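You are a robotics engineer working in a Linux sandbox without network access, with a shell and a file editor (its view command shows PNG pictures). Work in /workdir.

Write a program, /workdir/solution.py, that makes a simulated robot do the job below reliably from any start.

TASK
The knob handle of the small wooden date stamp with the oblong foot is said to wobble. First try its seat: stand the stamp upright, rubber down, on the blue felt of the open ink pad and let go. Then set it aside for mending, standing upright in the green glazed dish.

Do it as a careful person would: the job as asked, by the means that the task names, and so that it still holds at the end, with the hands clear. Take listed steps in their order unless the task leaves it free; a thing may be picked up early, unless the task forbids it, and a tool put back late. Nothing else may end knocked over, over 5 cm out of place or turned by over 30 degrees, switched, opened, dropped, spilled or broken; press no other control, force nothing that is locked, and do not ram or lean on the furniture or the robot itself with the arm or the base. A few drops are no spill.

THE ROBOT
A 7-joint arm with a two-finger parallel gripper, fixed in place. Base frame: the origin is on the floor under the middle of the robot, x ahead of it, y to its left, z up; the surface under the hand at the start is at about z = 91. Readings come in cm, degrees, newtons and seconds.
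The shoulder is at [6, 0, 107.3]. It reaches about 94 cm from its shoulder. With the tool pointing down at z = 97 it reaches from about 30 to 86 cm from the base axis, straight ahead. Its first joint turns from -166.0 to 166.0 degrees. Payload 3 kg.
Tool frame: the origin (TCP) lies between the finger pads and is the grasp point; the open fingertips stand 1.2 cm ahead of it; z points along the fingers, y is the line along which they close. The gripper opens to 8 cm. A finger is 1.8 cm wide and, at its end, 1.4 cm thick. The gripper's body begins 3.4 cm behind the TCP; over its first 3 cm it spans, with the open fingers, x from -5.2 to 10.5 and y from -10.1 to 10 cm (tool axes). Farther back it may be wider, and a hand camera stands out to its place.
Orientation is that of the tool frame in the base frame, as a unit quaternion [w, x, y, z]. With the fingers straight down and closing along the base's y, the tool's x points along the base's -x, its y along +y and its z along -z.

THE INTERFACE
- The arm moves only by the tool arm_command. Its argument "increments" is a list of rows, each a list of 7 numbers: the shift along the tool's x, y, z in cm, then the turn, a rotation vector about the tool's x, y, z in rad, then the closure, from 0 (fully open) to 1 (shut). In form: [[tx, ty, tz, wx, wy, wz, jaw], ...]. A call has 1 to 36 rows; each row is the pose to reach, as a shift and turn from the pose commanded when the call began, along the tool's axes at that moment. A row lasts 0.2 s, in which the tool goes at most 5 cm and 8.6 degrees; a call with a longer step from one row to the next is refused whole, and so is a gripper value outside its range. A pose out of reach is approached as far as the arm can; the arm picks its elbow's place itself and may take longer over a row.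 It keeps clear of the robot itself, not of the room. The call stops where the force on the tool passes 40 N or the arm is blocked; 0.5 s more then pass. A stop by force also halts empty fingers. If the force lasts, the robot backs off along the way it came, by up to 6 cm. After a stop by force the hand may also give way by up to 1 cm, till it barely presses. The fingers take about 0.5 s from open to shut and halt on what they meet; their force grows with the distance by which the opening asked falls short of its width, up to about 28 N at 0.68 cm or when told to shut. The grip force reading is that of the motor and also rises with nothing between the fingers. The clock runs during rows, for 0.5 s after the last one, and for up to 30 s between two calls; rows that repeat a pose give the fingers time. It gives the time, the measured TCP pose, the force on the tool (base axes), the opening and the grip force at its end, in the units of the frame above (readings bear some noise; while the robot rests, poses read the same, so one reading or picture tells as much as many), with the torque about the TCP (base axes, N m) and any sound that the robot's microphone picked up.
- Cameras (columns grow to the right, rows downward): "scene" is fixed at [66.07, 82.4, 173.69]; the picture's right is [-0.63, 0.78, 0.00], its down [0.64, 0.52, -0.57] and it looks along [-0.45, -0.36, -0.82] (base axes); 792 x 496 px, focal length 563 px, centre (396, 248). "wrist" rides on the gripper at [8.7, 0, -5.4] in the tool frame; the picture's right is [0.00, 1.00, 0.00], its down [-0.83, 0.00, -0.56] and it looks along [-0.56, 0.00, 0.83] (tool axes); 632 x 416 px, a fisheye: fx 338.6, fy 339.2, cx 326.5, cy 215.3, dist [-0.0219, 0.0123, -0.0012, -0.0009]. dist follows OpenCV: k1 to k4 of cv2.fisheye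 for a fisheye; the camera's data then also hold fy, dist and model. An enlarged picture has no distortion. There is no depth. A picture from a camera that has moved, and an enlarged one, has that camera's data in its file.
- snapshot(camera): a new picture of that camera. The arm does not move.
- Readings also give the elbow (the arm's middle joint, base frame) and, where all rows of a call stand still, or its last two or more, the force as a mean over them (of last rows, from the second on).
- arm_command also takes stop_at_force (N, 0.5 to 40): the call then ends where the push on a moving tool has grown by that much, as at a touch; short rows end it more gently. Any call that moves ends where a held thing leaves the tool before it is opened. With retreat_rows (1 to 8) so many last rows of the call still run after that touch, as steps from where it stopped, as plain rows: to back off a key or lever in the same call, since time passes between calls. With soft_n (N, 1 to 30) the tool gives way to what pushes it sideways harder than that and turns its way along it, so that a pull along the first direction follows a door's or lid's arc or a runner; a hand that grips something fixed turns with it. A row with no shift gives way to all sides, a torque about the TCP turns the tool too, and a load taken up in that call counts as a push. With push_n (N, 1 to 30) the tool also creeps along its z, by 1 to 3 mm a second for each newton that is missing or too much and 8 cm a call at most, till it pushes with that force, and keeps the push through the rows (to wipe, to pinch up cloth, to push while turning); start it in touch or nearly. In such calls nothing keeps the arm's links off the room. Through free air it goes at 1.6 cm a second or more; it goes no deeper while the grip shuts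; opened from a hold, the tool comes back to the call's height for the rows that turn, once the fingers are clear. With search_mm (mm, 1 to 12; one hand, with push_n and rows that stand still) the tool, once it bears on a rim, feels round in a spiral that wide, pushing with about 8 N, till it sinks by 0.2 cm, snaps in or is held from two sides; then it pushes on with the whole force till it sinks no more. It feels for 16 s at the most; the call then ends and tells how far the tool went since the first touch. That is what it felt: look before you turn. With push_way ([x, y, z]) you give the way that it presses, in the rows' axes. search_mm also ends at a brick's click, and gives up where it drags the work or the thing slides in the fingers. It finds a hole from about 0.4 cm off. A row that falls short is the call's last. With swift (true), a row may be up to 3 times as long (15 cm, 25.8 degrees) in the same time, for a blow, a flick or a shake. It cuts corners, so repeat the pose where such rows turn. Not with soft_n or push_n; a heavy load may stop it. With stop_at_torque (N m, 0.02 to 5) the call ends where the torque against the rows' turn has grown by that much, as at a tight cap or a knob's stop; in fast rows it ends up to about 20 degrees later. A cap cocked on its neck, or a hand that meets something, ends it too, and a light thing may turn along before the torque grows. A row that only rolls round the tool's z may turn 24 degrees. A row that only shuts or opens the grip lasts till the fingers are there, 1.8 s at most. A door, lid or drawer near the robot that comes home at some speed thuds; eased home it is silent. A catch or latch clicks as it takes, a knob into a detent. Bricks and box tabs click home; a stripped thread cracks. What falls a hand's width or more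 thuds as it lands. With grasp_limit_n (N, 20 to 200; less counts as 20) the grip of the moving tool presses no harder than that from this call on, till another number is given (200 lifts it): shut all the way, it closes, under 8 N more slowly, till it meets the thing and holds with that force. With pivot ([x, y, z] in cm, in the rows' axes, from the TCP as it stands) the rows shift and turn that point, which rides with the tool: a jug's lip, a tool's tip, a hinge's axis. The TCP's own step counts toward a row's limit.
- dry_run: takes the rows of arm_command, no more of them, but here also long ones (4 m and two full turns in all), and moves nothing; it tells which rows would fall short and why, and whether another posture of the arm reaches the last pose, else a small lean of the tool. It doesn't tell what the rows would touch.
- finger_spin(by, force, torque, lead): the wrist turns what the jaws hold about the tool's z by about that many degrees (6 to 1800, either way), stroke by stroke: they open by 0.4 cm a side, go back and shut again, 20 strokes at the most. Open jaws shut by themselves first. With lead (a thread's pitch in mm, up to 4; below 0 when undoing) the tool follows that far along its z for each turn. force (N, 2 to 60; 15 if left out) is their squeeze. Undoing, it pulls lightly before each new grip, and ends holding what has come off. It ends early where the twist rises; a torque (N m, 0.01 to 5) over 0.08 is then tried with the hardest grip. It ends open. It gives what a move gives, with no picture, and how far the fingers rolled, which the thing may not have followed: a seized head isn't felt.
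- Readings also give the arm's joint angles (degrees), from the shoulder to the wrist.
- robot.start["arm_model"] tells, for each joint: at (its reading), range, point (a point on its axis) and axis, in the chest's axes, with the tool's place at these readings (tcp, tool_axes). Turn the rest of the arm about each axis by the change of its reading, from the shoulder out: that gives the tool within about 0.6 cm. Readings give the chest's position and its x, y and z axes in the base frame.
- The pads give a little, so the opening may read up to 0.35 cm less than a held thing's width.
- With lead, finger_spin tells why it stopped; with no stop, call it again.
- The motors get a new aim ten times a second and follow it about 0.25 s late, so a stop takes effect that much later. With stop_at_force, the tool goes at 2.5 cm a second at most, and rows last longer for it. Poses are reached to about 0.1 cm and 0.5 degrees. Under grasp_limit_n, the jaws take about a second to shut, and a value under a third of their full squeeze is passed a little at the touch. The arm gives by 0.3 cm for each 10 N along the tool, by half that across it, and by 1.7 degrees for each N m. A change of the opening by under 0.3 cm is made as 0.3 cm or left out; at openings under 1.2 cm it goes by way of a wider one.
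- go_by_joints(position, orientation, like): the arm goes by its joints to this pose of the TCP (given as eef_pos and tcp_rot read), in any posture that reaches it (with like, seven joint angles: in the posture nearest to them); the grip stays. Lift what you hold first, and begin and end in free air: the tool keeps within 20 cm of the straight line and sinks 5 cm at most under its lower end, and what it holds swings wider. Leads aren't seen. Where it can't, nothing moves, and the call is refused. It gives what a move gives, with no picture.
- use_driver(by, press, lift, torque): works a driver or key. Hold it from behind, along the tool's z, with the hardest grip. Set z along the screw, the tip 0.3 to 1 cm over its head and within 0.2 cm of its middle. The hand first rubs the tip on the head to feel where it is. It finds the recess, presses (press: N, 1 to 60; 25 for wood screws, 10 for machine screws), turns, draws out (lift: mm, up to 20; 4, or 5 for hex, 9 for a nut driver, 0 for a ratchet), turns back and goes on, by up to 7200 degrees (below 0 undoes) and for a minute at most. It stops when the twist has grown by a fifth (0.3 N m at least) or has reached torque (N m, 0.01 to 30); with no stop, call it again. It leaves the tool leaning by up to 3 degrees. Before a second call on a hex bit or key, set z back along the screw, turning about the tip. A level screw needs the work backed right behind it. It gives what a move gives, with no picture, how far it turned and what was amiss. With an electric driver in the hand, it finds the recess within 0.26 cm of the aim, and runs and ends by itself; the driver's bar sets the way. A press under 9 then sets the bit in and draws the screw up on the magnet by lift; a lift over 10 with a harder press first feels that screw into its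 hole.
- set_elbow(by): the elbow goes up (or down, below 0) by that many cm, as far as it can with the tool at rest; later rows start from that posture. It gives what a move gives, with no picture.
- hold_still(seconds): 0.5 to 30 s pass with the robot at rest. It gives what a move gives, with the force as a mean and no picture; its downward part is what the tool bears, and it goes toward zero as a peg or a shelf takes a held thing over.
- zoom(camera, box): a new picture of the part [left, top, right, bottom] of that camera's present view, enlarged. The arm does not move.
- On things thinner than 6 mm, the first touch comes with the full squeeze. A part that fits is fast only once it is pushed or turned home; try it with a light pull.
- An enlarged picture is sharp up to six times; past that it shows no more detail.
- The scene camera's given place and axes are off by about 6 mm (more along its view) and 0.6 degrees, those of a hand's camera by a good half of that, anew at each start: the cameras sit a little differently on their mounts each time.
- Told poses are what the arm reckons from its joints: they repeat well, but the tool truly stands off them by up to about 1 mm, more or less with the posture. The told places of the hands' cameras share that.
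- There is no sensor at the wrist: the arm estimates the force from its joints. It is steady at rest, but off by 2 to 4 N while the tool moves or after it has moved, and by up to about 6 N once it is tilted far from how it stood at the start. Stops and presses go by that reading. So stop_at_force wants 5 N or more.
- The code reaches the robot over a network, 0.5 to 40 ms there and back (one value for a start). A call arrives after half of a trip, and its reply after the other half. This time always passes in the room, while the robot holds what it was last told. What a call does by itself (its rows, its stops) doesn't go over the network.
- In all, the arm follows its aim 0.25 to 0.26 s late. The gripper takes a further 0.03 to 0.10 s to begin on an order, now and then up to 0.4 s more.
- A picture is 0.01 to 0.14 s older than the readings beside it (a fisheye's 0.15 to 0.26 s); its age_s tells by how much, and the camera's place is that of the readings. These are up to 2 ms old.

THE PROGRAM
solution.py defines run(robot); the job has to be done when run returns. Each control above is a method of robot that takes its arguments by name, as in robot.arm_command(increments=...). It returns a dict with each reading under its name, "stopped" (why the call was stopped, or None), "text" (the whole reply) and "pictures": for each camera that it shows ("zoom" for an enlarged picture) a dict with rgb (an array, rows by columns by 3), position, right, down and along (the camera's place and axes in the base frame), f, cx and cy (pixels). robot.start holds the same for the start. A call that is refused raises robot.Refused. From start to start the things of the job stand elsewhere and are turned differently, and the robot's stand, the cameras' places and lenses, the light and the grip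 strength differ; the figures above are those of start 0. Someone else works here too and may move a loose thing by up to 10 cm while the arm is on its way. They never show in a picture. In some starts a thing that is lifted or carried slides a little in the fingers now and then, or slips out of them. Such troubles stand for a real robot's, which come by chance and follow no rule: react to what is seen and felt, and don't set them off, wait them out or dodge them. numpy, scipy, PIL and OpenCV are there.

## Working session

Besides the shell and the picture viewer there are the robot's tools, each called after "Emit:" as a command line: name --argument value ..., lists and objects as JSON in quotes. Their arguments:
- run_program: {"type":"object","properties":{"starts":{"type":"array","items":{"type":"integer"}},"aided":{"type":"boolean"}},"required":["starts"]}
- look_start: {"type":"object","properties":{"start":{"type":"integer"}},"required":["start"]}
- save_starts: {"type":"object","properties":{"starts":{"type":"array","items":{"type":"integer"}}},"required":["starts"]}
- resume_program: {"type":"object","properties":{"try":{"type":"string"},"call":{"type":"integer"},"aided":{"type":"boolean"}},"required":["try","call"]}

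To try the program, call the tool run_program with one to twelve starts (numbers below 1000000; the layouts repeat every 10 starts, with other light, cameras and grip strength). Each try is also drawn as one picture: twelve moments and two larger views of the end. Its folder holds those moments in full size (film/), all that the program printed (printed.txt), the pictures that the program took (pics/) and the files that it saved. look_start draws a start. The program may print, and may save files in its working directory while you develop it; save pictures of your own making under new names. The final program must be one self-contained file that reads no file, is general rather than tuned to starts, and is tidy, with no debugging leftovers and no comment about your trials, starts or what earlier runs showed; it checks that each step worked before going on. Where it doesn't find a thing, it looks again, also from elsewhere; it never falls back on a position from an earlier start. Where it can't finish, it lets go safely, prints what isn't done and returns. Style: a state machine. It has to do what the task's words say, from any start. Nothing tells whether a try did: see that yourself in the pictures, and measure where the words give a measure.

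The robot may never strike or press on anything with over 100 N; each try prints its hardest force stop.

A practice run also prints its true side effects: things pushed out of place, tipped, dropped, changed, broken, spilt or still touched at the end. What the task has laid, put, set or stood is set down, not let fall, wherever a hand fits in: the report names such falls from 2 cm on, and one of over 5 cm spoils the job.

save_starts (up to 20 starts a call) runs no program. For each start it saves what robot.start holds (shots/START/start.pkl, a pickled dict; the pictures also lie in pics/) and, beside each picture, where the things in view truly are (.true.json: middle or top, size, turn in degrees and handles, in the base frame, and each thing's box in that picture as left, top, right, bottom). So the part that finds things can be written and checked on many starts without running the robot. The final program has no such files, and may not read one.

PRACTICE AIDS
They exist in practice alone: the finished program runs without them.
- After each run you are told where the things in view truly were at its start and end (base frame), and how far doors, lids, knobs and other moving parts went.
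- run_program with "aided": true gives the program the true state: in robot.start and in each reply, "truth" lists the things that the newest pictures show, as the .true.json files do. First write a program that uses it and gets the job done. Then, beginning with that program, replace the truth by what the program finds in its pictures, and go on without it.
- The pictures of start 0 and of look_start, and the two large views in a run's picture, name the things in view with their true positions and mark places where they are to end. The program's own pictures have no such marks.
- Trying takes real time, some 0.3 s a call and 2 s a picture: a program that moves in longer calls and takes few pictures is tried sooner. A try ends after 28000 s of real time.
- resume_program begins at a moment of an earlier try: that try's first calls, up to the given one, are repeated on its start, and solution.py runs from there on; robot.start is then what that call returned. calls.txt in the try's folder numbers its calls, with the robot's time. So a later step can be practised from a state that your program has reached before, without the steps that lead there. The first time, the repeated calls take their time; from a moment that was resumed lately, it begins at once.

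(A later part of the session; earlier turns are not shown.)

```bash
cd /workdir && cat dev/p1_vision.py
```

```text
# ---------------------------------------------------------------- pictures

def ramp(value, zero, one):
    return np.clip((value - zero) / (one - zero), 0, 1)


def disc(size):
    return cv2.getStructuringElement(cv2.MORPH_ELLIPSE, (size, size))


def meet_level(eye, rays, height):
    """Where rays meet a level plane; far away for those that do not."""
    return eye + rays * (eye[2] - height) / np.maximum(-rays[..., 2:], 1e-3)


def level_grid(around, extent, cell, height):
    steps = np.arange(-extent, extent, cell)
    return np.stack(np.broadcast_arrays(around[0] + steps, around[1] + steps[:, None], height), -1)


def woodiness(rgb):
    """How strongly each pixel has the yellow-brown of the stamp; 0 for other hues."""
    hue, saturation, _ = cv2.split(cv2.cvtColor(rgb / np.float32(255), cv2.COLOR_RGB2HSV))
    red, green, blue = cv2.split(rgb)
    bleached = ramp(red, 200, 245)
    return (np.sqrt(np.maximum(green - blue - 6, 0) / 80) * ramp(hue, 17, 23)
            * ramp(hue - 18 * bleached, 52, 44) * ramp(saturation + 0.2 * bleached, 0.36, 0.5))


def colour_cast(rgb):
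    """The tint of the brightest greyish pixels, which mostly show the white robot."""
    pixels = rgb.reshape(-1, 3)
    pixels = pixels[(pixels.max(1) < 250) & (pixels.min(1) > 0.6 * pixels.max(1) + 10)]
    if len(pixels) < 200:
        return np.ones(3, np.float32)
    pixels = pixels[pixels.min(1) >= np.percentile(pixels.min(1), 85)]
    return np.clip(np.median(pixels / pixels[:, 1:2], 0), 0.8, 1.3)


class View:
    """A picture with its camera, pinhole or fisheye; `mount` corrects the camera's told pose."""

    def __init__(self, picture, mount=Pose(np.zeros(3), np.eye(3))):
        self.fisheye = picture.get("model") == "fisheye"
        rgb = cv2.GaussianBlur(np.asarray(picture["rgb"], np.float32), (0, 0), 0.7)
        self.rgb = rgb / colour_cast(rgb[-len(rgb) // 6:] if self.fisheye else rgb)
        self.hidden = np.zeros(rgb.shape[:2], np.uint8)
        self.told = Pose(np.array(picture["position"]),
                         np.column_stack([picture[k] for k in ("right", "down", "along")]))
        self.camera = self.told.then(mount)
        self.focal = np.array([picture["f"], picture.get("fy", picture["f"])])
        self.centre = np.array([picture["cx"], picture["cy"]])
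        self.angles = np.linspace(0, 1.5, 600)
        if self.fisheye:
            self.radii = self.angles * np.polyval([*picture["dist"][::-1], 1], self.angles ** 2)
        else:
            self.radii = np.tan(self.angles)

    def pixels(self, points):
        seen = self.camera.inner(points)
        angle = np.arctan2(np.hypot(seen[..., 0], seen[..., 1]), seen[..., 2])
        radius = np.interp(angle, self.angles, self.radii, right=99)
        return unit(seen[..., :2]) * radius[..., None] * self.focal + self.centre

    def rays(self, pixels):
        flat = (pixels - self.centre) / self.focal
        angle = np.interp(np.linalg.norm(flat, axis=-1), self.radii, self.angles)[..., None]
        return np.concatenate([unit(flat) * np.sin(angle), np.cos(angle)], -1) @ self.camera.axes.T

    def on_level(self, pixels, height):
        return meet_level(self.camera.place, self.rays(pixels), height)

    def sample(self, image, grid, outside=0):
        return cv2.remap(image, self.pixels(grid).astype(np.float32), None, cv2.INTER_LINEAR, borderValue=outside)

    def colours(self, grid):
        return self.sample(self.rgb, grid)

    def shows(self, grid):
        return self.sample(self.hidden, grid, outside=255) == 0

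    def hide(self, *bodies):
        """Marks what lies behind the outline of each set of points as not seen."""
        for points in bodies:
            cv2.fillConvexPoly(self.hidden, cv2.convexHull(self.pixels(points).astype(np.int32)), 255)


def find_mount(first, second, around):
    """The hand camera's offset on its mount that makes the counter's specks agree in two views, or None."""
    grid = level_grid(around, 16, 0.1, COUNTER)
    maps = []
    for view in (first, second):
        grey = np.log(view.colours(grid)[..., 1] + 20)
        specks = cv2.GaussianBlur(grey, (0, 0), 1) - cv2.GaussianBlur(grey, (0, 0), 6)
        maps.append(np.clip(128 + 200 * specks, 0, 255).astype(np.uint8))
    shared = cv2.erode((first.shows(grid) & second.shows(grid)).astype(np.uint8), disc(31))
    corners = cv2.goodFeaturesToTrack(maps[0], 400, 0.03, 8, mask=shared)
    if corners is None:
        return None
    there = cv2.calcOpticalFlowPyrLK(maps[0], maps[1], corners, None, winSize=(31, 31), maxLevel=2)[0]
    back = cv2.calcOpticalFlowPyrLK(maps[1], maps[0], there, None, winSize=(31, 31), maxLevel=2)[0]
    sure = (np.linalg.norm(back - corners, axis=-1) < 0.5) & (np.linalg.norm(there - corners, axis=-1) < 20)
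    if sure.sum() < 60:
        return None
    rays = [view.camera.inner(grid[0, 0] + np.pad(spots[sure] * 0.1, ((0, 0), (0, 1))))
            for view, spots in ((first, corners), (second, there))]
    spread = np.array([0.3, 0.3, 0.5, 0.4, 0.4, 0.4])

    def misses(offset):
        cameras = [view.told.then(Pose(offset[:3], turn(offset[3:]))) for view in (first, second)]
        a, b = [meet_level(camera.place, ray @ camera.axes.T, COUNTER) for camera, ray in zip(cameras, rays)]
        return (a - b)[:, :2]

    offset = np.zeros(6)
    for scale in (0.4, 0.15, 0.06):
        offset = least_squares(lambda o: np.r_[misses(o).ravel(), 0.05 * o / spread], offset,
                               loss="cauchy", f_scale=scale).x
    if (np.linalg.norm(misses(offset), axis=1) < 0.1).sum() < 50 or np.abs(offset / spread).max() > 4:
        return None
    return Pose(offset[:3], turn(offset[3:]))


def outlines(mask, least=40):
    found = cv2.findContours(mask.astype(np.uint8), cv2.RETR_EXTERNAL, cv2.CHAIN_APPROX_NONE)[0]
    return [line[:, 0] for line in found if cv2.contourArea(line) >= least]


def find_felt(view):
    """The pose of the blue felt's top, or None; parts of it may be hidden while its edges still place it."""
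    red, green, blue = cv2.split(view.rgb)
    excess = blue - np.maximum(red, green)
    mask = (excess > 0.2 * blue) & (excess > np.maximum(14, 0.4 * cv2.dilate(excess, disc(7))))
    mask = cv2.morphologyEx(mask.astype(np.uint8), cv2.MORPH_OPEN, disc(3))
    pieces = [view.on_level(line, FELT_TOP)[:, :2].astype(np.float32) for line in outlines(mask)]
    pieces = [p for p in pieces if np.linalg.norm(p, axis=1).max() < 125 and np.ptp(p, axis=0).max() < 13]
    face = level_grid((0, 0), 1, 0.04, 0.0) * [*FELT_HALF, 0] + [*FELT_HALF * 0.02, 0]
    slack, fits = (0.4, 0.12) if view.fisheye else (1.0, 0.3), []
    for piece in pieces:
        joined = np.vstack([p for p in pieces if apart(p.mean(0), piece.mean(0)) < 9])
        for points, across in product((piece, joined), (0, 1)):
            middle, size, yaw = cv2.minAreaRect(points)
            axes, spare = spin(yaw + 90 * across), FELT_HALF - np.roll(size, across) / 2
            for shift in product((0, -1, 1), repeat=2) if spare.min() > -slack[0] else ():
                felt = Pose([*middle, FELT_TOP] + axes @ [*spare * shift, 0], axes)
                is_blue = view.sample(mask, felt.outer(face)) > 0
                bare = np.mean(view.shows(felt.outer(face)) & ~is_blue)
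                if bare < slack[1] and is_blue.mean() > max(0.15, 2.5 * bare):
                    fits.append((bare - is_blue.mean() + 0.012 * np.abs(shift).sum(), felt))
    fits.sort(key=lambda fit: fit[0])
    rivals = [felt for misfit, felt in fits if misfit < fits[0][0] + 0.015]
    return rivals[0] if rivals and max(apart(felt.place, rivals[0].place) for felt in rivals) < 1 else None


def find_lid(view, felt):
    """The direction from the felt to the open lid, which is smooth where the counter is speckled; None if unclear."""
    roughness = []
    for side in (1, -1):
        grid = felt.outer(level_grid((0, 0), 1, 0.04, 0.0) * [4.0, 2.0, 0] + [0, 2 * side * PAD_HALF[1], -0.8])
        grey, shown = np.log(view.colours(grid)[..., 1] + 20), view.shows(grid)
        if shown.mean() < 0.6:
            return None
        roughness.append(np.median(np.abs(grey - cv2.GaussianBlur(grey, (0, 0), 3))[shown]))
    return felt.axes[:, 1] * np.sign(roughness[1] - roughness[0]) if max(roughness) > 2.5 * min(roughness) else None


def find_dish(view):
    """The pose of the dish's floor, from the circle where the green glaze meets the clay rim, or None."""
    red, green, blue = cv2.split(view.rgb)
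    mask = (green > 1.08 * red) & (green > 1.15 * blue) & (green - np.minimum(red, blue) > 14)
    mask = cv2.morphologyEx(mask.astype(np.uint8), cv2.MORPH_OPEN, disc(5))
    clay = cv2.dilate(((red > 1.2 * green) & (red > 1.4 * blue) & (red > 55)).astype(np.uint8), disc(9))
    edge = np.vstack([line[clay[line[:, 1], line[:, 0]] > 0] for line in outlines(mask, 300)] + [np.zeros((0, 2))])
    points = view.on_level(edge, DISH_RIM)[:, :2]
    points = points[np.linalg.norm(points, axis=1) < 130]
    if len(points) < 30:
        return None
    points = points[np.unique(np.round(points / 0.4), axis=0, return_index=True)[1]]
    a, b = points[np.random.default_rng(0).integers(len(points), size=(2, 1200))]
    rise = np.sqrt(np.maximum(GLAZE_RADIUS ** 2 - apart(a, b) ** 2 / 4, 0))
    centres = (a + b) / 2 + unit(b - a)[:, ::-1] * [1, -1] * rise[:, None]
    centre = centres[(np.abs(apart(points, centres[:, None]) - GLAZE_RADIUS) < 0.35).sum(1).argmax()]
    rim = points[np.abs(apart(points, centre) - GLAZE_RADIUS) < 0.6]
    if len(rim) < 10:
        return None
    centre = least_squares(lambda c: np.r_[apart(rim, c[:2]) - c[2], 2 * (c[2] - GLAZE_RADIUS)],
                           [*centre, GLAZE_RADIUS], loss="soft_l1", f_scale=0.15).x[:2]
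    sectors = {int(heading(p - centre) // 10) for p in rim}
    inside = level_grid(centre + 1, 7, 2, DISH_RIM)
    if len(sectors) < 13 or view.sample(mask, inside).sum() < 0.4 * max(view.shows(inside).sum(), 10):
        return None
    return Pose(np.array([*centre, DISH_FLOOR]), np.eye(3))


def find_wood(view, around, extent):
    """The middles of all wood-coloured things of about the stamp's size near a place."""
    cell = 0.25
    grid = level_grid(around, extent, cell, COUNTER + MIDDLE[2])
    wood = woodiness(view.colours(grid)) * view.shows(grid)
    wood[apart(grid, view.camera.place) > 3 * (view.camera.place[2] - COUNTER)] = 0
    wood = cv2.morphologyEx(cv2.GaussianBlur(wood, (0, 0), 0.7), cv2.MORPH_OPEN, disc(5))
    strong = wood > np.maximum(0.3, 0.55 * cv2.dilate(wood, np.ones((25, 25), np.uint8)))
    count, labels = cv2.connectedComponents(cv2.morphologyEx(strong.astype(np.uint8), cv2.MORPH_CLOSE, disc(5)))
    blobs = [labels == label for label in range(1, count)]
    return [grid[blob].mean(0) for blob in blobs if 6 < blob.sum() * cell ** 2 < 110 and wood[blob].max() > 0.45]


# ---------------------------------------------------------------- the stamp's model in pictures

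FOOT_CORNERS = np.array(list(product(FOOT_HALF[0] * np.array([-1, 1]), FOOT_HALF[1] * np.array([-1, 1]),
                                     (RUBBER_TOP, FOOT_TOP))))
FOOT_FACES = [[0, 1, 3, 2], [4, 5, 7, 6], [0, 1, 5, 4], [2, 3, 7, 6], [0, 2, 6, 4], [1, 3, 7, 5]]
HANDLE_RINGS, REEL_RINGS = [np.array([[radius * np.cos(a), radius * np.sin(a), height] for height, radius in section
                                      for a in np.arange(14) * np.pi / 7]) for section in (HANDLE_SECTION, REEL_SECTION)]
STAMP_POINTS = np.vstack([FOOT_CORNERS, HANDLE_RINGS])
STAMP_HULL = np.vstack([STAMP_POINTS, FOOT_CORNERS[::2] * [0.95, 0.9, 0]])
STAMP_OUTLINE = MIDDLE + 1.15 * (STAMP_HULL - MIDDLE)
RUBBER_FACE, NECK_AREA, KNOB_AREA = 5, 7, 8


class Patch:
    """A small undistorted cut of a view around one place, to compare with poses of the stamp."""

    SIZE, WIDTH = 144, 14.0

    def __init__(self, view, place):
        along = unit(place - view.camera.place)
        right = unit(np.cross(view.camera.axes[:, 1], along))
        self.camera = Pose(view.camera.place, np.column_stack([right, np.cross(along, right), along]))
        self.focal = self.SIZE / self.WIDTH * np.linalg.norm(place - view.camera.place)
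        steps = (np.arange(self.SIZE) - self.SIZE / 2) / self.focal
        grid = self.camera.outer(np.stack(np.broadcast_arrays(steps, steps[:, None], 1.0), -1))
        wood = cv2.morphologyEx(woodiness(view.colours(grid)), cv2.MORPH_CLOSE, disc(3))
        self.wood = cv2.morphologyEx(wood, cv2.MORPH_OPEN, disc(7))
        self.usable = view.shows(grid)
        self.values = self.wood[self.usable].astype(float)

    def pixels(self, points):
        seen = self.camera.inner(points)
        return ((seen[:, :2] / np.maximum(seen[:, 2:], 1) * self.focal + self.SIZE / 2) * 16).astype(np.int32)

    def draw(self, stamp):
        """Numbers the pixels by the part of the stamp that they show; 0 is the background."""
        pixels = self.pixels(stamp.outer(STAMP_POINTS))
        eye = stamp.inner(self.camera.place)
        facing = np.column_stack([eye < FOOT_CORNERS[0], eye > FOOT_CORNERS[-1]]).ravel()
        foot = [(face + 1, pixels[FOOT_FACES[face]]) for face in np.flatnonzero(facing)]
        handle = [(NECK_AREA, cv2.convexHull(pixels[8:36])), (KNOB_AREA, cv2.convexHull(pixels[22:]))]
        labels = np.zeros((self.SIZE, self.SIZE), np.uint8)
        for label, polygon in foot + handle if facing[5] else handle + foot:
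            cv2.fillConvexPoly(labels, polygon, int(label), shift=4)
        return labels

    def reel_score(self, place):
        """As `score`, for the cotton reel: two wooden flanges with thread between them."""
        pixels = self.pixels(REEL_RINGS + [*place[:2], COUNTER]).reshape(3, -1, 2)
        labels = np.zeros((self.SIZE, self.SIZE), np.uint8)
        for label, part in zip((NECK_AREA, RUBBER_FACE, KNOB_AREA), pixels):
            cv2.fillConvexPoly(labels, cv2.convexHull(part), label, shift=4)
        return self.explained(labels[self.usable], self.values)

    @staticmethod
    def explained(labels, values):
        """The share of the values' spread that a shade for each part explains."""
        counts = np.bincount(labels, minlength=9)
        means = np.bincount(labels, values, minlength=9) / np.maximum(counts, 1)
        shades = np.maximum(means, 0.3 * means.max())
        shades[KNOB_AREA] = max(means[KNOB_AREA], 0.6 * means.max())
        shades[0], shades[RUBBER_FACE] = min(means[0], 0.25 * means.max()), 0
        squares = values @ values
        rest = squares - counts @ (shades * (2 * means - shades))
        return 1 - rest / max(squares - values.sum() ** 2 / max(len(values), 1), 1.0) if squares > 20 else 0.0

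    def score(self, stamp):
        return self.explained(self.draw(stamp)[self.usable], self.values)

    def match(self, stamp):
        """As `score`, but blind to whatever else lies in the patch."""
        labels = self.draw(stamp)
        near = (cv2.dilate(labels, disc(19)) > 0) & self.usable
        return self.explained(labels[near], self.wood[near].astype(float))


def fit_stamp(patches, stamp, free, effort=1.0, about=MIDDLE, cost=None):
    """Moves a pose to where it fits best. Each row of `free` is a step [shift, turn] that it may take."""
    pivot = stamp.outer(about)

    def moved(amounts):
        change = amounts @ free
        axes = turn(change[3:]) @ stamp.axes
        return Pose(pivot + change[:3] - axes @ about, axes)

    def badness(amounts):
        pose = moved(amounts)
        return (cost(pose) if cost else 0.0) - np.mean([patch.score(pose) for patch in patches])

    amounts = np.zeros(len(free))
    for size in (1.0, 0.4, -0.2)[:int(np.ceil(effort * 3))]:
        result = minimize(badness, amounts, method="Nelder-Mead", options={
            "initial_simplex": amounts + size * np.eye(len(free) + 1, len(free), -1),
            "maxfev": 45 * len(free), "xatol": 0.02, "fatol": 2e-4})
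        amounts = result.x
    return moved(amounts), -result.fun


ANY_WAY = np.diag([0.6, 0.6, 0.6, 12.0, 12.0, 12.0])
ON_A_LEVEL = ANY_WAY[[0, 1, 5]]
RESTING_WAYS = ([spin(yaw) for yaw in range(0, 180, 20)]
                + [spin(yaw) @ turn(tip) for tip in ([91, 0, 0], [0, 113, 0], [60, 0, 0]) for yaw in range(0, 360, 20)])


def search_stamp(patches, place, keep=6):
    """The pose near a place, standing or lying, that fits best, and how well it matches."""
    guesses = [Pose(place - axes @ MIDDLE, axes) for axes in RESTING_WAYS]
    scores = np.array([np.mean([patch.score(guess) for patch in patches]) for guess in guesses])
    chosen = {int(scores[:9].argmax()), *np.argsort(-scores)[:keep].tolist()}
    free = ANY_WAY if len(patches) > 1 else ON_A_LEVEL
    rough = max((fit_stamp(patches, guesses[i], free, 0.3) for i in chosen), key=lambda fit: fit[1])[0]
    stamp = fit_stamp(patches, rough, free)[0] if len(patches) > 1 else rough
    return stamp, np.mean([patch.match(stamp) for patch in patches])


def is_reel(patches, stamp):
    """Whether the reel explains the patches about as well as this pose of the stamp."""
    start = stamp.outer(MIDDLE)[:2]
    fit = minimize(lambda place: -np.mean([patch.reel_score(place) for patch in patches]), start, method="Nelder-Mead",
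                   options={"initial_simplex": start + np.eye(3, 2, -1), "xatol": 0.05, "fatol": 1e-3})
    return -fit.fun > np.mean([patch.score(stamp) for patch in patches]) - 0.08
```

```bash
cd /workdir && cat dev/dbg.py; echo ------; cat tr.sh; echo ------; cat dev/off.py; echo ------; cat dev/mc.py; echo -----; cat dev/x_shape.py; ls dev runs
```

```text
# ======== dev only
import pickle as _pk, traceback as _tb, time as _tm
class _Proxy:
    def __init__(s, r):
        s._r=r; s.start=r.start; s.Refused=r.Refused; s.T={}; s.log=[]; s.job=None; s.f=open('trace.txt','w'); s.state=''; s.clock=0; s.upd(r.start)
    def upd(s,r):
        for t in r.get('truth',[]): s.T[t['name']+('T' if 'top' in t else '')]=t
        s.clock=r.get('clock',s.clock)
    def p(s,*a): print(*a,file=s.f,flush=True)
    def __getattr__(s,n):
        def call(**k):
            try: r=getattr(s._r,n)(**k)
            except s.Refused as e: s.p('   REFUSED',n,str(e)[:150]); raise
            s.upd(r); s.calls=s.__dict__.get('calls',0)+1
            if n=='snapshot':
                c=k['camera'];h=s.job.hand
                s.log.append(dict(tag=s.state,cam=c,pic=r['pictures'][c],truth=r.get('truth',[]),pose=tuple(h.pose),gap=h.gap,jaw=h.jaw,mount=s.job.mount and tuple(s.job.mount),held=s.job.held and tuple(s.job.held),stamp=s.job.stamp and tuple(s.job.stamp)))
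            elif n=='dry_run':
                if 'would fall short' in r: s.p('   dry:',r['text'][:140])
            elif r.get('stopped') or 'out of reach' in r['text']: s.p('   stop:',(r['stopped'] or '')[:60],[l[:130] for l in r['text'].split('\n') if 'out of reach' in l],r['eef_pos'],r['ft_force'],'gap',r['finger_gap'])
            return r
        return call
def run(robot):
    np.set_printoptions(precision=2,suppress=True,linewidth=200)
    P=_Proxy(robot); J=Job(P); P.job=J
    def wrapm(n):
        f=getattr(J,n)
        def g():
            P.state=n; t0=_tm.process_time(); r=f(); h=J.hand; t=P.T.get('date stamp'); o=''
            st=h.pose.then(J.held) if h.laden and J.held else J.stamp
            if t and st: o=f"err{st.outer(UP*3.5)-t['centre']} dyaw{wrap(st.yaw-t['yaw'],180):.0f} tilt{st.tilt:.0f}/{t['tilt']} true{t['centre']}"
            for k,kk in (('felt','ink padT'),('dish','quince bowlT')):
                if J.places[k] and kk in P.T and (n=='survey' or k==J.goal): o+=f" {k}{apart(J.places[k].place,P.T[kk]['top']):.1f}"
            P.p(f"{n}->{r.name if r else ''} c{P.calls} t{P.clock:.0f} cpu{_tm.process_time()-t0:.1f} pic{len(P.log)} {J.goal} {o} gap{h.gap} z{h.pose.place[2]:.1f} lean{yaw_and_tilt(h.pose.axes)[1][1]:.0f} q{np.round(h.joints).astype(int)}")
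            return r
        setattr(J,n,g)
    for n in ('survey','inspect','pick','carry','set_down','slipped','give_up'): wrapm(n)
    _ss=search_stamp
    def ss(patches,*a,**k):
        r=_ss(patches,*a,**k)
        if len(patches)>1: P.p('   fit',r[0].place,f'n{len(patches)} tilt{r[0].tilt:.0f} match{r[1]:.2f}','mount',J.mount and np.r_[J.mount.place,twist_of(J.mount.axes)])
        return r
    globals()['search_stamp']=ss
    if '_pre' in globals(): _pre(J,P)
    try: J.run()
    except Exception: P.p(_tb.format_exc()); raise
    finally: _pk.dump(P.log,open('log.pkl','wb')); globals()['search_stamp']=_ss
------
#!/bin/bash
# compact trace
sed -E 's/ cpu[0-9.]+//; s/ mount .*//; s/stopped in row//; s/the force on the tool changed by as much a? ?\[\]/F/; s/ +/ /g; s/\[ /[/g' /workdir/runs/$1/trace.txt | cut -c1-${W:-175} | sed -n "${2:-1,200}p"
------
import sys,time;sys.path.insert(0,'dev')
from core import *
import pickle,types
from data import *
np.set_printoptions(precision=2,suppress=True,linewidth=200)
def job(s):
    d=pickle.load(open(f'/workdir/shots/{s}/start.pkl','rb'))
    J=Job(types.SimpleNamespace(start=d,Refused=Exception));return J
def lay(J,felt,fyaw,dish,home,reel=None,lid=None):
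    J.places={'felt':Pose(np.array([*felt,FELT_TOP]),spin(fyaw)),'dish':Pose(np.array([*dish,DISH_FLOOR]),np.eye(3))}
    J.home=np.array([*home,COUNTER]);J.others=[np.array([*reel,93.8])] if reel else []
    if lid: J.lid=spin(fyaw)[:,1]*lid
def desc(J,h):
    if h is None: return None
    held=h.tool.inverse().then(J.stamp);p,c=J.best_put(held,J.targets(J.stamp),J.hand.roll_at(h.tool),h.gap,0.)
    return f"w{h.width} z{h.tool.place[2]:.1f} lean{yaw_and_tilt(h.tool.axes)[1][:2].round()} roll{J.hand.roll_at(h.tool):.0f} -> {p.place} lean{yaw_and_tilt(p.axes)[1][:2].round()} roll{J.hand.roll_at(p):.0f} tilt{p.then(held).tilt:.0f} c{c:.0f}"
if __name__=='__main__':
    J=job(11);lay(J,(0.2,69.4),2,(56.2,35.7),(34.2,32.8),(49.1,64.1))
    J.stamp=Pose(np.array([7.43,61.39,92.32]),spin(-6)@turn([-89,0,0]));J.goal='counter'
    for lid in (0,1):
        J.lid=spin(2)[:,1]*lid
        H=fallen_holds(J.stamp);T=J.targets(J.stamp);print(len(H),len(T),J.free_spots())
        print([(h.width,round(h.tool.place[2],1),J.visit_strain([h.tool],h.gap)[0].round()) for h in H if h.width>4][:8])
        t=time.time();print(desc(J,J.best_hold()),time.time()-t)
    n=0
    for e in logs('009*'):
        if e['cam']=='wrist' and 'ink padT' in e['T'] and 'ink pad' in e['T']:
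            v=View(e['pic']);v.hide(*Pose(*e['pose']).outer(finger_points(e['gap'])));f=find_felt(v)
            if f and e['gap']>5 and apart(f.place,v.camera.place)<1.2*(v.camera.place[2]-92.4):
                l=find_lid(v,f);print('-' if l is None else '+' if l@(np.array(e['T']['ink pad']['centre'])-e['T']['ink padT']['top'])>0 else 'X',end='')
------
import sys;sys.path.insert(0,'dev')
from off import *
LAY={0:((2.0,72.4),-171,(57.4,41.7),(33.7,47.2),(25,66.7)),1:((.2,69.4),3,(56.2,35.7),(34.2,32.8),(49.1,64.1)),2:((49.6,75.9),65,(73.8,53.2),(34.6,40.9),(57.8,62.4)),
3:((16,54.1),-101,(67.5,38.5),(37.7,29.5),(51.9,66)),4:((34.2,69.8),-125,(58,19.9),(45.8,42),None),5:((46,48.8),1,(66.2,-13),(51.6,8.7),(62.4,15)),6:((21.9,74.6),-15,(70.8,41.9),(40.6,43.6),(52.5,53.6)),
7:((49.3,77.2),46,(69.9,53.4),(47.9,40.1),(59.5,73.7)),8:((12.5,89.4),173,(38.5,46.5),(15.1,63.6),(33.9,79.3))}
if __name__=='__main__':
  rng=np.random.default_rng(int(sys.argv[1]));t0=time.time();n=0;bad=0
  while time.time()-t0<float(sys.argv[2]):
    k=rng.choice(list(LAY));J=job(k);lay(J,*LAY[k],lid=1)
    f,d=J.places['felt'].place,J.places['dish'].place
    a,b=(J.home,f) if rng.random()<.5 else (f,d)
    p=a+(b-a)*np.clip(rng.uniform(-.1,1.1),0,1)+spin(rng.uniform(0,360))@[rng.uniform(2,10),0,0]
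    tip=[[91,0,0],[0,113,0],[0,0,0]][rng.choice(3,p=[.55,.3,.15])]
    st=resting(spin(rng.uniform(0,360))@turn(tip),p);where='counter'
    if apart(p,d)<9: st=resting(st.axes,d+(p-d)*.25).raised(.7);where='dish'
    else:
        pts=st.outer(STAMP_HULL);g=J.ground(pts)
        if (g>COUNTER+.01).all() and g.max()<93: st=st.raised(1.45);where='pad'
        elif (pts[:,2]<g-.05).any(): continue
    J.stamp=st;J.goal='counter' if st.tilt>8 else 'dish' if a is f else 'felt'
    t=time.time();h=J.best_hold();n+=1
    if h is None and J.goal!='counter': J.goal='counter';h=J.best_hold();where+='*'
    if h is None or len(sys.argv)>3 or '*' in where: print(k,where,f"tilt{st.tilt:.0f} r{apart(p,J.hand.arm.shoulder):.0f} dishd{apart(p,d):.0f} head{wrap(heading(st.axes[:,2])-J.hand.bearing(p)):.0f}",desc(J,h),f"{time.time()-t:.0f}s")
    bad+=h is None
  print(n,bad)
-----

def run(robot):
    np.set_printoptions(precision=2,suppress=True,linewidth=200)
    h=Hand(robot); h.set_gap(2.0)
    dish=np.array([66.2,-13.0,0]); 
    def probe(p,dyaw,lean,z0,z1,ground):
        A=tool_axes(h.bearing(p)+180+dyaw,lean); g=Pose(np.array([p[0],p[1],z0]),A)
        if not h.travel(g.at_least(HIGH)): print('no way',lean); return
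        h.follow([g],1.0,stop_at_force=8); 
        h.follow([g.raised(z1-z0)],.15,stop_at_force=7)
        P=h.pose.outer(PALM_POINTS)
        print(dyaw,lean,'z',h.pose.place[2],bool(h.stopped),'box clear %.2f'%(P[:,2]-ground(P)).min(),'tips %.2f'%(h.fingers()[...,2].min()-91),robot.hold_still(seconds=.5)['moment'])
        h.rise()
    gd=lambda P: COUNTER+np.interp(apart(P,dish),*DISH_SECTION)
    for lean in (0,20,28,35,42): probe(dish,180,lean,98.5,93.4,gd)
    for lean in (-15,-30): probe(dish,0,lean,99.5,93.4,gd)
    p=np.array([66,32.,0]); gc=lambda P: COUNTER
    for lean in (50,60,75,90): probe(p,180,lean,98.5,92,gc)
    for lean in (-25,-40,-55): probe(p,0,lean,100,92,gc)
dev:
a.png
core.py
data.py
dbg.py
kin.py
mc.py
mont.py
motion.py
off.py
p0_head.py
p1_vision.py
p2_hand.py
p3_job.py
proto.py
proto2.py
scene0.png
scene1.png
scene2.png
shape.py
shape2.py
show.py
stats.py
t_held.py
t_insp.py
t_kin.py
t_vis.py
t_vis2.py
t_vis3.py
t_vis4.py
t_wb.py
wrist0.png
wrist1.png
x_depth.py
x_grip.py
x_joints.py
x_shape.py

runs:
002_start0
006_start0
006_start1
006_start2
006_start3
006_start4
006_start5
006_start6
006_start7
006_start8
006_start9
007_start2
008_start0
008_start1
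008_start8
008_start9
009_start10
009_start11
009_start12
009_start2
009_start3
009_start4
009_start5
009_start6
009_start7
009_start8
010_start7
011_start11
011_start12
011_start13
011_start14
011_start15
011_start16
011_start17
011_start18
011_start2
011_start7
012_start4
013_start10
013_start11
013_start13
013_start15
013_start8
014_start5
```

```bash
cd /workdir && cat dev/x_depth.py; cat runs/013_start11/printed.txt | head -40; cat runs/012_start4/printed.txt | head -40; cat dev/data.py dev/show.py dev/t_held.py
```

```text
def run(robot):
    from PIL import Image
    np.set_printoptions(precision=2,suppress=True,linewidth=200)
    h=Hand(robot)
    t=[t for t in robot.start['truth'] if t['name']=='date stamp'][0]
    st=Pose(np.array(t['centre'])-[0,0,3.5],spin(t['yaw']))
    sc=View(robot.start['pictures']['scene'])
    yaw=heading(sc.camera.place-st.place)+180
    for lean in (0,35):
      h.travel(Pose(st.outer(KNOB),tool_axes(yaw,lean)).at_least(HIGH))
      for z in ((5.5,5.0,4.6,4.2,3.9) if lean==0 else (5,4.5,4,3.6)):
        ok=h.follow([Pose(st.outer(UP*z),tool_axes(yaw,lean))],0.5,stop_at_force=6)
        h.set_gap(0); r=robot.hold_still(seconds=.5)
        T=[t for t in robot.snapshot(camera='wrist')['truth'] if t['name']=='date stamp'][0]
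        print(lean,z,ok,h.gap,r['finger_force'],r['ft_force'],T['centre'],T['tilt'])
        if z in(4.2,4):
            c=sc.pixels(st.outer(UP*6)); Image.fromarray(robot.zoom(camera='scene',box=[int(c[0]-66),int(c[1]-45),int(c[0]+66),int(c[1]+38)])['pictures']['zoom']['rgb']).save(f'z{lean}.png')
        h.set_gap(6)
      h.rise()
0 gap1.97 | 1.97 [ 0.1 -0.   0.3] 1 | 1.97 [ 0.  -0.   0.4] 0 | 1.97 [0.1 0.  0.3] 0
1 gap1.95 | 1.95 [-0.  -0.1  0.4] 0 | 1.95 [-0.1 -0.   0.3] 1 | 1.95 [0.  0.  0.3] 0
2 gap2.02 | 2.02 [ 0.1 -0.   0.4] 0 | 2.0 [ 0.  -0.   0.4] 0 | 2.0 [ 0.  -0.1  0.3] 0
3 gap1.97 | 1.97 [-0.  -0.1  0.4] 0 | 1.97 [-0.1 -0.   0.4] 0 | 1.96 [-0.1 -0.   0.3] 0
4 gap2.03 | 2.09 [-0.   0.   0.5] 0 | 2.09 [-0.   0.   0.6] 0 | 2.09 [ 0.  -0.   0.5] 0
0 5.5 True 2.7 32.3 [3.0, 0.0, 0.8] [45.8, 42.0, 94.5] 0
0 5.0 True 2.82 31.8 [1.7, -1.6, 0.4] [45.8, 42.0, 94.5] 0
0 4.6 True 2.55 31.9 [1.0, -0.5, 0.3] [45.8, 42.0, 94.5] 0
0 4.2 True 2.21 31.7 [3.2, 0.4, 0.4] [45.8, 42.0, 94.6] 1
0 3.9 True 2.02 31.8 [-0.5, -1.8, -0.3] [45.8, 42.1, 94.5] 1
35 5 True 2.83 32.0 [1.2, -0.3, -0.1] [45.8, 42.0, 94.5] 1
35 4.5 True 1.76 31.8 [1.0, -1.8, 0.9] [46.4, 41.5, 95.1] 7
35 4 True 1.73 32.1 [0.0, -0.1, 1.3] [46.1, 41.6, 94.9] 4
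35 3.6 True 1.73 32.3 [1.4, 0.7, 0.9] [46.1, 41.8, 94.5] 2
import pickle,json,glob,os,numpy as np
def things(L):
    return {t['name']+('T' if 'top' in t else ''):t for t in L}
def shots():
    out=[]
    for s in sorted(map(int,os.listdir('/workdir/shots'))):
        d=pickle.load(open(f'/workdir/shots/{s}/start.pkl','rb'))
        for c in ('scene','wrist'):
            T=things(json.load(open(f'/workdir/shots/{s}/pics/000_{c}.true.json'))['things'])
            out.append(dict(name=f'{s}',cam=c,pic=d['pictures'][c],T=T,start=d,tag='start'))
    return out
def logs(pat):
    out=[]
    for f in sorted(glob.glob(f'/workdir/runs/{pat}/log.pkl')):
        for e in pickle.load(open(f,'rb')):
            e['T']=things(e['truth']);e['name']=f.split('/')[-2].replace('_start',':');out.append(e)
    return out
import sys; sys.path.insert(0,'dev')
from data import *; from mont import *
L=logs(sys.argv[1]); idx=[int(i) for i in sys.argv[2].split(',')]
mont([lab(L[i]['pic']['rgb'],f"{i} {L[i]['tag']}") for i in idx],int(sys.argv[3]) if len(sys.argv)>3 else 3,w=int(sys.argv[4]) if len(sys.argv)>4 else 632)
import sys; sys.path.insert(0,'dev')
from data import *; from mont import *
from core import *
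import types
np.set_printoptions(precision=2,suppress=True,linewidth=200)
ims=[]
for k,e in enumerate(logs(sys.argv[1])):
    if e['tag']!='carry' or e['cam']!='wrist' or e['gap']<.8 or 'date stamp' not in e['T']: continue
    J=types.SimpleNamespace(); H=types.SimpleNamespace(); J.hand=H
    H.pose=Pose(*e['pose']); H.fingers=lambda: H.pose.outer(finger_points(e['gap']))
    J.held=Pose(*e['held']); J.hold_point=KNOB
    v=View(e['pic'],Pose(*e['mount'])) if e['mount'] else View(e['pic'])
    before=H.pose.then(J.held)
    ok=Job.measure_held(J,v); st=H.pose.then(J.held); t=e['T']['date stamp']
    p=Patch(v,st.outer(MIDDLE),H.fingers())
    print(e['name'],k,ok,f"tilt before {before.tilt:.1f} est {st.tilt:.1f} true {t['tilt']} err",(st.outer(UP*3.5)-t['centre'])@H.pose.axes,f"match {p.match(st):.2f} lean {yaw_and_tilt(H.pose.axes)[1]}", 'up in tool',st.axes[:,2]@H.pose.axes)
    steps=(np.arange(432)/3-72)/p.focal
    im=v.colours(p.camera.outer(np.stack(np.broadcast_arrays(steps,steps[:,None],1.),-1))).clip(0,255).astype(np.uint8)
    L=cv2.resize(p.draw(st),(432,432),interpolation=cv2.INTER_NEAREST)
    im[cv2.morphologyEx(L,cv2.MORPH_GRADIENT,np.ones((2,2),np.uint8))>0]=(0,255,0)
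    im[cv2.resize(p.usable.astype(np.uint8),(432,432))==0]//=2
    ims.append(lab(im,f"{k} {st.tilt:.0f}/{t['tilt']}"))
mont(ims[:20],5,w=380)
```

```bash
cd /workdir && ./tr.sh 011_start18 1,60; echo; ./tr.sh 011_start12 1,40; echo; ./tr.sh 011_start17 1,40
```

```text
survey->INSPECT c8 t12 pic3 None felt0.5 dish0.5 gap8.0 z115.4 lean30 q[85 41 4 57 -11 54 -163]
 fit [15.08 63.6 91.04] n2 tilt0 match0.87
inspect->PICK c15 t20 pic5 None err[0.09 0.04 0.04] dyaw-0 tilt0/0 true[15.0, 63.6, 94.5] gap8.0 z112.9 lean0 q[79 15 -1 91 0 75 -88]
pick->CARRY c24 t34 pic8 felt err[0.08 0.04 0.01] dyaw-0 tilt0/0 true[15.0, 63.6, 98.9] felt0.5 gap2.73 z100.9 lean42 q[80 11 -2 123 -69 13 -98]
carry->CARRY c28 t37 pic10 felt err[0.08 0.27 0.07] dyaw-1 tilt2/0 true[12.6, 89.6, 99.0] felt0.5 gap2.73 z101.1 lean42 q[72 60 25 54 -37 30 -159]
carry->CARRY c30 t38 pic11 felt err[0.11 0.33 0.1 ] dyaw0 tilt6/0 true[12.5, 89.9, 97.8] felt0.5 gap2.73 z99.8 lean42 q[73 62 24 52 -38 29 -158]
carry->SET_DOWN c31 t38 pic12 felt err[0.08 0.4 0.1 ] dyaw0 tilt6/0 true[12.5, 89.9, 97.8] felt0.4 gap2.73 z99.8 lean42 q[73 62 24 52 -38 29 -158]
 stop: 13: F [12.6, 89.9, 97.92] [-0.2, 0.4, 2.1] gap 2.73
set_down->INSPECT c35 t46 pic12 felt err[0.01 0.32 0.12] dyaw0 tilt6/0 true[12.6, 89.9, 95.9] felt0.4 gap8.0 z97.9 lean42 q[73 63 23 53 -38 27 -157]
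 fit [12.83 90.21 92.44] n2 tilt3 match0.80
inspect->PICK c46 t62 pic14 felt err[-0.01 0.18 0.03] dyaw-1 tilt0/0 true[12.6, 89.9, 95.9] felt0.3 gap8.0 z110.0 lean-20 q[80 37 2 66 8 58 -27]
pick->CARRY c56 t77 pic17 dish err[0.14 0.17 0. ] dyaw-1 tilt0/0 true[12.4, 89.9, 103.1] dish0.5 gap2.7 z105.1 lean42 q[81 56 9 51 -19 32 -164]
carry->CARRY c58 t77 pic19 counter err[-0. 0.33 0.03] dyaw-2 tilt5/0 true[12.5, 89.9, 103.1] gap2.7 z105.1 lean42 q[81 56 9 51 -19 32 -164]
carry->CARRY c61 t82 pic20 counter err[0.41 -0.05 0.11] dyaw-2 tilt5/0 true[16.7, 62.1, 102.9] gap2.7 z104.9 lean42 q[119 28 -33 93 -26 78 -64]
carry->CARRY c63 t84 pic21 counter err[0.36 0.03 -0.04] dyaw-2 tilt1/0 true[16.7, 62.3, 96.6] gap2.7 z98.6 lean42 q[116 32 -31 96 -25 72 -61]
carry->SET_DOWN c64 t84 pic22 counter err[0.23 0.08 -0.07] dyaw-1 tilt2/0 true[16.7, 62.3, 96.6] gap2.7 z98.6 lean42 q[116 32 -31 96 -25 72 -61]
 stop: 13: F [17.0, 62.13, 96.5] [-0.2, -0.1, 1.0] gap 2.7
set_down->INSPECT c68 t91 pic22 counter err[0.22 0.09 -0.03] dyaw-1 tilt2/0 true[16.8, 62.1, 94.5] gap8.0 z96.5 lean42 q[117 34 -32 96 -24 70 -61]
 fit [16.72 62.24 91.08] n2 tilt2 match0.86
inspect->PICK c76 t100 pic24 counter err[0.11 0.11 0.08] dyaw-1 tilt0/0 true[16.8, 62.1, 94.5] gap8.0 z112.9 lean-0 q[80 24 1 78 0 79 -175]
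pick->SURVEY c77 t100 pic25 dish err[0.11 0.11 0.08] dyaw-1 tilt0/0 true[16.8, 62.1, 94.5] dish0.5 gap8.0 z112.9 lean-0 q[80 24 1 78 0 79 -175]
survey->INSPECT c82 t106 pic27 dish err[0.11 0.11 0.08] dyaw-1 tilt0/0 true[16.8, 62.1, 94.5] felt0.5 dish0.4 gap8.0 z114.3 lean0 q[65 14 -12 90 3 76 -172]
 fit [16.67 62.16 91.01] n2 tilt2 match0.87
inspect->PICK c89 t114 pic29 dish err[0.08 0.08 0.01] dyaw-0 tilt0/0 true[16.8, 62.1, 94.5] dish0.4 gap8.0 z112.9 lean-0 q[76 12 -1 94 0 74 -90]
pick->CARRY c98 t124 pic32 dish err[0.07 0.07 -0. ] dyaw-0 tilt0/0 true[16.8, 62.1, 103.1] dish0.4 gap2.7 z105.0 lean0 q[76 15 5 102 -2 63 -89]
carry->CARRY c102 t128 pic34 dish err[0.07 0.12 -0.07] dyaw-0 tilt3/0 true[38.9, 46.5, 103.0] dish0.4 gap2.7 z104.9 lean-0 q[60 5 -5 116 1 59 -86]
carry->CARRY c104 t129 pic35 dish err[-0.08 0.14 -0.15] dyaw0 tilt3/0 true[39.1, 46.2, 97.4] dish0.3 gap2.7 z99.3 lean-0 q[59 8 -5 120 1 52 -87]
carry->SET_DOWN c105 t129 pic36 dish err[-0.1 0.15 -0.16] dyaw-0 tilt3/0 true[39.1, 46.2, 97.4] dish0.4 gap2.7 z99.3 lean-0 q[59 8 -5 120 1 52 -87]
 stop: 14: F [39.14, 46.11, 97.13] [-0.2, 0.2, 1.1] gap 2.7
set_down->INSPECT c109 t137 pic36 dish err[-0.12 0.26 -0.16] dyaw-0 tilt3/0 true[39.1, 46.1, 95.2] dish0.4 gap8.0 z97.1 lean-0 q[59 10 -4 121 1 49 -87]
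 fit [39.05 46.24 91.54] n2 tilt1 match0.89
inspect->DONE c117 t145 pic38 dish err[0.03 0.18 -0.16] dyaw1 tilt0/0 true[39.1, 46.1, 95.2] dish0.4 gap8.0 z112.9 lean0 q[52 11 3 96 0 73 -170]

survey->INSPECT c9 t13 pic3 None felt0.2 dish0.1 gap8.0 z115.4 lean30 q[54 39 12 60 -20 54 -155]
 fit [34.39 41. 91.03] n2 tilt1 match0.88
inspect->PICK c20 t25 pic6 None err[-0.22 0.16 0.03] dyaw-0 tilt0/0 true[34.6, 40.9, 94.5] gap8.0 z112.9 lean-0 q[46 -12 3 123 1 68 -86]
pick->CARRY c29 t39 pic9 felt err[-0.03 0.08 -0.05] dyaw-0 tilt0/2 true[34.4, 41.0, 99.2] felt0.2 gap2.69 z101.1 lean35 q[54 17 2 103 -2 95 -3]
carry->CARRY c34 t47 pic11 felt err[0.03 -0.12 -0.14] dyaw-1 tilt1/2 true[49.9, 76.0, 99.1] felt0.2 gap2.69 z101.0 lean35 q[42 57 31 58 -41 38 -157]
carry->CARRY c36 t48 pic12 felt err[-0.16 0.04 -0.17] dyaw1 tilt4/2 true[49.9, 76.2, 98.1] felt0.2 gap2.69 z100.0 lean35 q[43 58 30 58 -42 37 -156]
carry->SET_DOWN c37 t48 pic13 felt err[-0.18 0.04 -0.21] dyaw1 tilt3/2 true[49.9, 76.2, 98.1] felt0.2 gap2.69 z100.0 lean35 q[43 58 30 58 -42 37 -156]
 stop: 16: F [49.96, 76.02, 97.87] [0.3, -2.5, 1.5] gap 2.69
set_down->INSPECT c41 t56 pic13 felt err[-0.02 -0.01 -0.16] dyaw0 tilt4/0 true[49.8, 76.1, 95.9] felt0.3 gap7.96 z97.9 lean35 q[43 59 30 58 -42 36 -156]
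 fit [49.81 76.31 92.41] n2 tilt2 match0.81
inspect->PICK c52 t71 pic15 felt err[-0.12 0.12 0. ] dyaw1 tilt0/0 true[49.8, 76.1, 95.9] felt0.4 gap7.96 z110.2 lean-20 q[56 35 -3 68 16 61 -42]
pick->CARRY c62 t86 pic18 dish err[-0.04 0.04 0. ] dyaw2 tilt0/1 true[49.7, 76.2, 103.0] dish0.1 gap2.69 z105.0 lean35 q[58 51 4 57 -4 37 -178]
carry->CARRY c66 t90 pic20 dish err[-0.09 0.1 -0.1 ] dyaw2 tilt3/2 true[74.1, 53.1, 103.2] dish0.1 gap2.69 z105.1 lean35 q[42 47 -6 64 -2 34 -169]
carry->CARRY c68 t91 pic21 dish err[-0.15 0.08 -0.08] dyaw-0 tilt2/2 true[73.9, 53.3, 97.3] dish0.3 gap2.69 z99.2 lean35 q[44 50 -8 68 0 28 -169]
carry->SET_DOWN c69 t91 pic22 dish err[-0.15 0.08 -0.08] dyaw-0 tilt2/2 true[73.9, 53.3, 97.3] dish0.2 gap2.69 z99.2 lean35 q[44 50 -8 68 0 28 -169]
 stop: 15: F [73.88, 53.35, 97.17] [-0.6, -1.0, 0.8] gap 2.69
set_down->INSPECT c73 t99 pic22 dish err[-0.27 0.21 -0.03] dyaw-0 tilt2/0 true[74.0, 53.2, 95.2] dish0.2 gap8.0 z97.2 lean35 q[44 51 -8 68 -1 26 -168]
 fit [73.8 53.31 91.57] n2 tilt1 match0.88
inspect->DONE c83 t110 pic24 dish err[-0.11 0.19 -0.13] dyaw1 tilt0/0 true[74.0, 53.2, 95.2] dish0.4 gap8.0 z110.1 lean-20 q[32 35 -2 68 17 63 -51]

survey->INSPECT c10 t14 pic3 None felt0.1 dish0.1 gap8.01 z115.3 lean30 q[62 37 1 63 -12 52 -157]
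 fit [47.75 39.92 91.05] n2 tilt1 match0.88
inspect->PICK c17 t22 pic5 None err[-0.1 -0.17 0.05] dyaw1 tilt0/0 true[47.9, 40.1, 94.5] gap8.01 z112.9 lean0 q[44 1 -5 109 0 70 -81]
pick->CARRY c26 t34 pic8 felt err[-0.03 -0.07 0.04] dyaw1 tilt0/1 true[47.8, 39.9, 99.0] felt0.1 gap2.73 z101.0 lean35 q[48 6 2 125 -47 48 -77]
carry->CARRY c30 t38 pic10 felt err[0.28 -0.12 0.01] dyaw3 tilt1/5 true[48.9, 77.4, 98.9] felt0.1 gap2.69 z100.9 lean35 q[49 58 24 53 -36 40 -155]
carry->CARRY c32 t39 pic11 felt err[-0.03 -0.08 -0.02] dyaw0 tilt5/5 true[49.6, 77.4, 98.0] felt0.0 gap2.69 z100.1 lean35 q[48 60 24 52 -36 39 -156]
carry->SET_DOWN c33 t39 pic12 felt err[-0.07 -0.05 -0.06] dyaw0 tilt5/5 true[49.6, 77.4, 98.0] felt0.1 gap2.69 z100.1 lean35 q[48 60 24 52 -36 39 -156]
 stop: 13: F [49.9, 77.26, 98.11] [2.2, -0.7, 1.2] gap 2.69
set_down->INSPECT c37 t46 pic12 felt err[0.15 -0.33 0.03] dyaw0 tilt5/0 true[49.5, 77.6, 95.9] felt0.1 gap7.98 z98.1 lean35 q[48 61 24 52 -36 38 -157]
 fit [49.38 77.39 92.45] n2 tilt1 match0.85
inspect->PICK c48 t62 pic14 felt err[-0.05 -0.21 0.05] dyaw-0 tilt0/0 true[49.5, 77.6, 95.9] felt0.3 gap7.98 z110.1 lean-20 q[56 37 -3 65 15 62 -41]
pick->CARRY c58 t76 pic17 dish err[-0.13 -0.24 0.2 ] dyaw-1 tilt0/5 true[49.6, 77.6, 102.9] dish0.6 gap2.66 z105.0 lean35 q[59 54 3 51 -4 40 -178]
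carry->CARRY c62 t80 pic19 dish err[-0.07 -0.11 0.02] dyaw-0 tilt4/5 true[69.7, 53.2, 102.9] dish0.6 gap2.66 z105.0 lean35 q[47 38 -9 80 -2 28 -166]
carry->CARRY c64 t81 pic20 dish err[-0.01 -0.17 0.09] dyaw1 tilt4/5 true[70.1, 53.7, 97.1] dish0.2 gap2.66 z99.2 lean35 q[48 43 -10 80 -1 23 -166]
carry->SET_DOWN c65 t81 pic21 dish err[-0.03 -0.17 0.07] dyaw0 tilt4/5 true[70.1, 53.7, 97.1] dish0.2 gap2.66 z99.2 lean35 q[48 43 -10 80 -1 23 -166]
 stop: 12: F [69.79, 53.79, 97.45] [2.7, 0.6, 2.1] gap 2.66
set_down->INSPECT c69 t88 pic21 dish err[-0.13 0.07 0.23] dyaw0 tilt5/0 true[70.2, 53.6, 95.2] dish0.2 gap8.01 z97.4 lean35 q[48 45 -10 79 -1 22 -166]
 fit [70.17 53.42 91.61] n2 tilt1 match0.91
inspect->DONE c79 t99 pic23 dish err[-0.06 -0.14 -0.09] dyaw-0 tilt0/0 true[70.2, 53.6, 95.2] dish0.6 gap8.01 z110.1 lean-20 q[28 36 1 66 18 69 -65]
```

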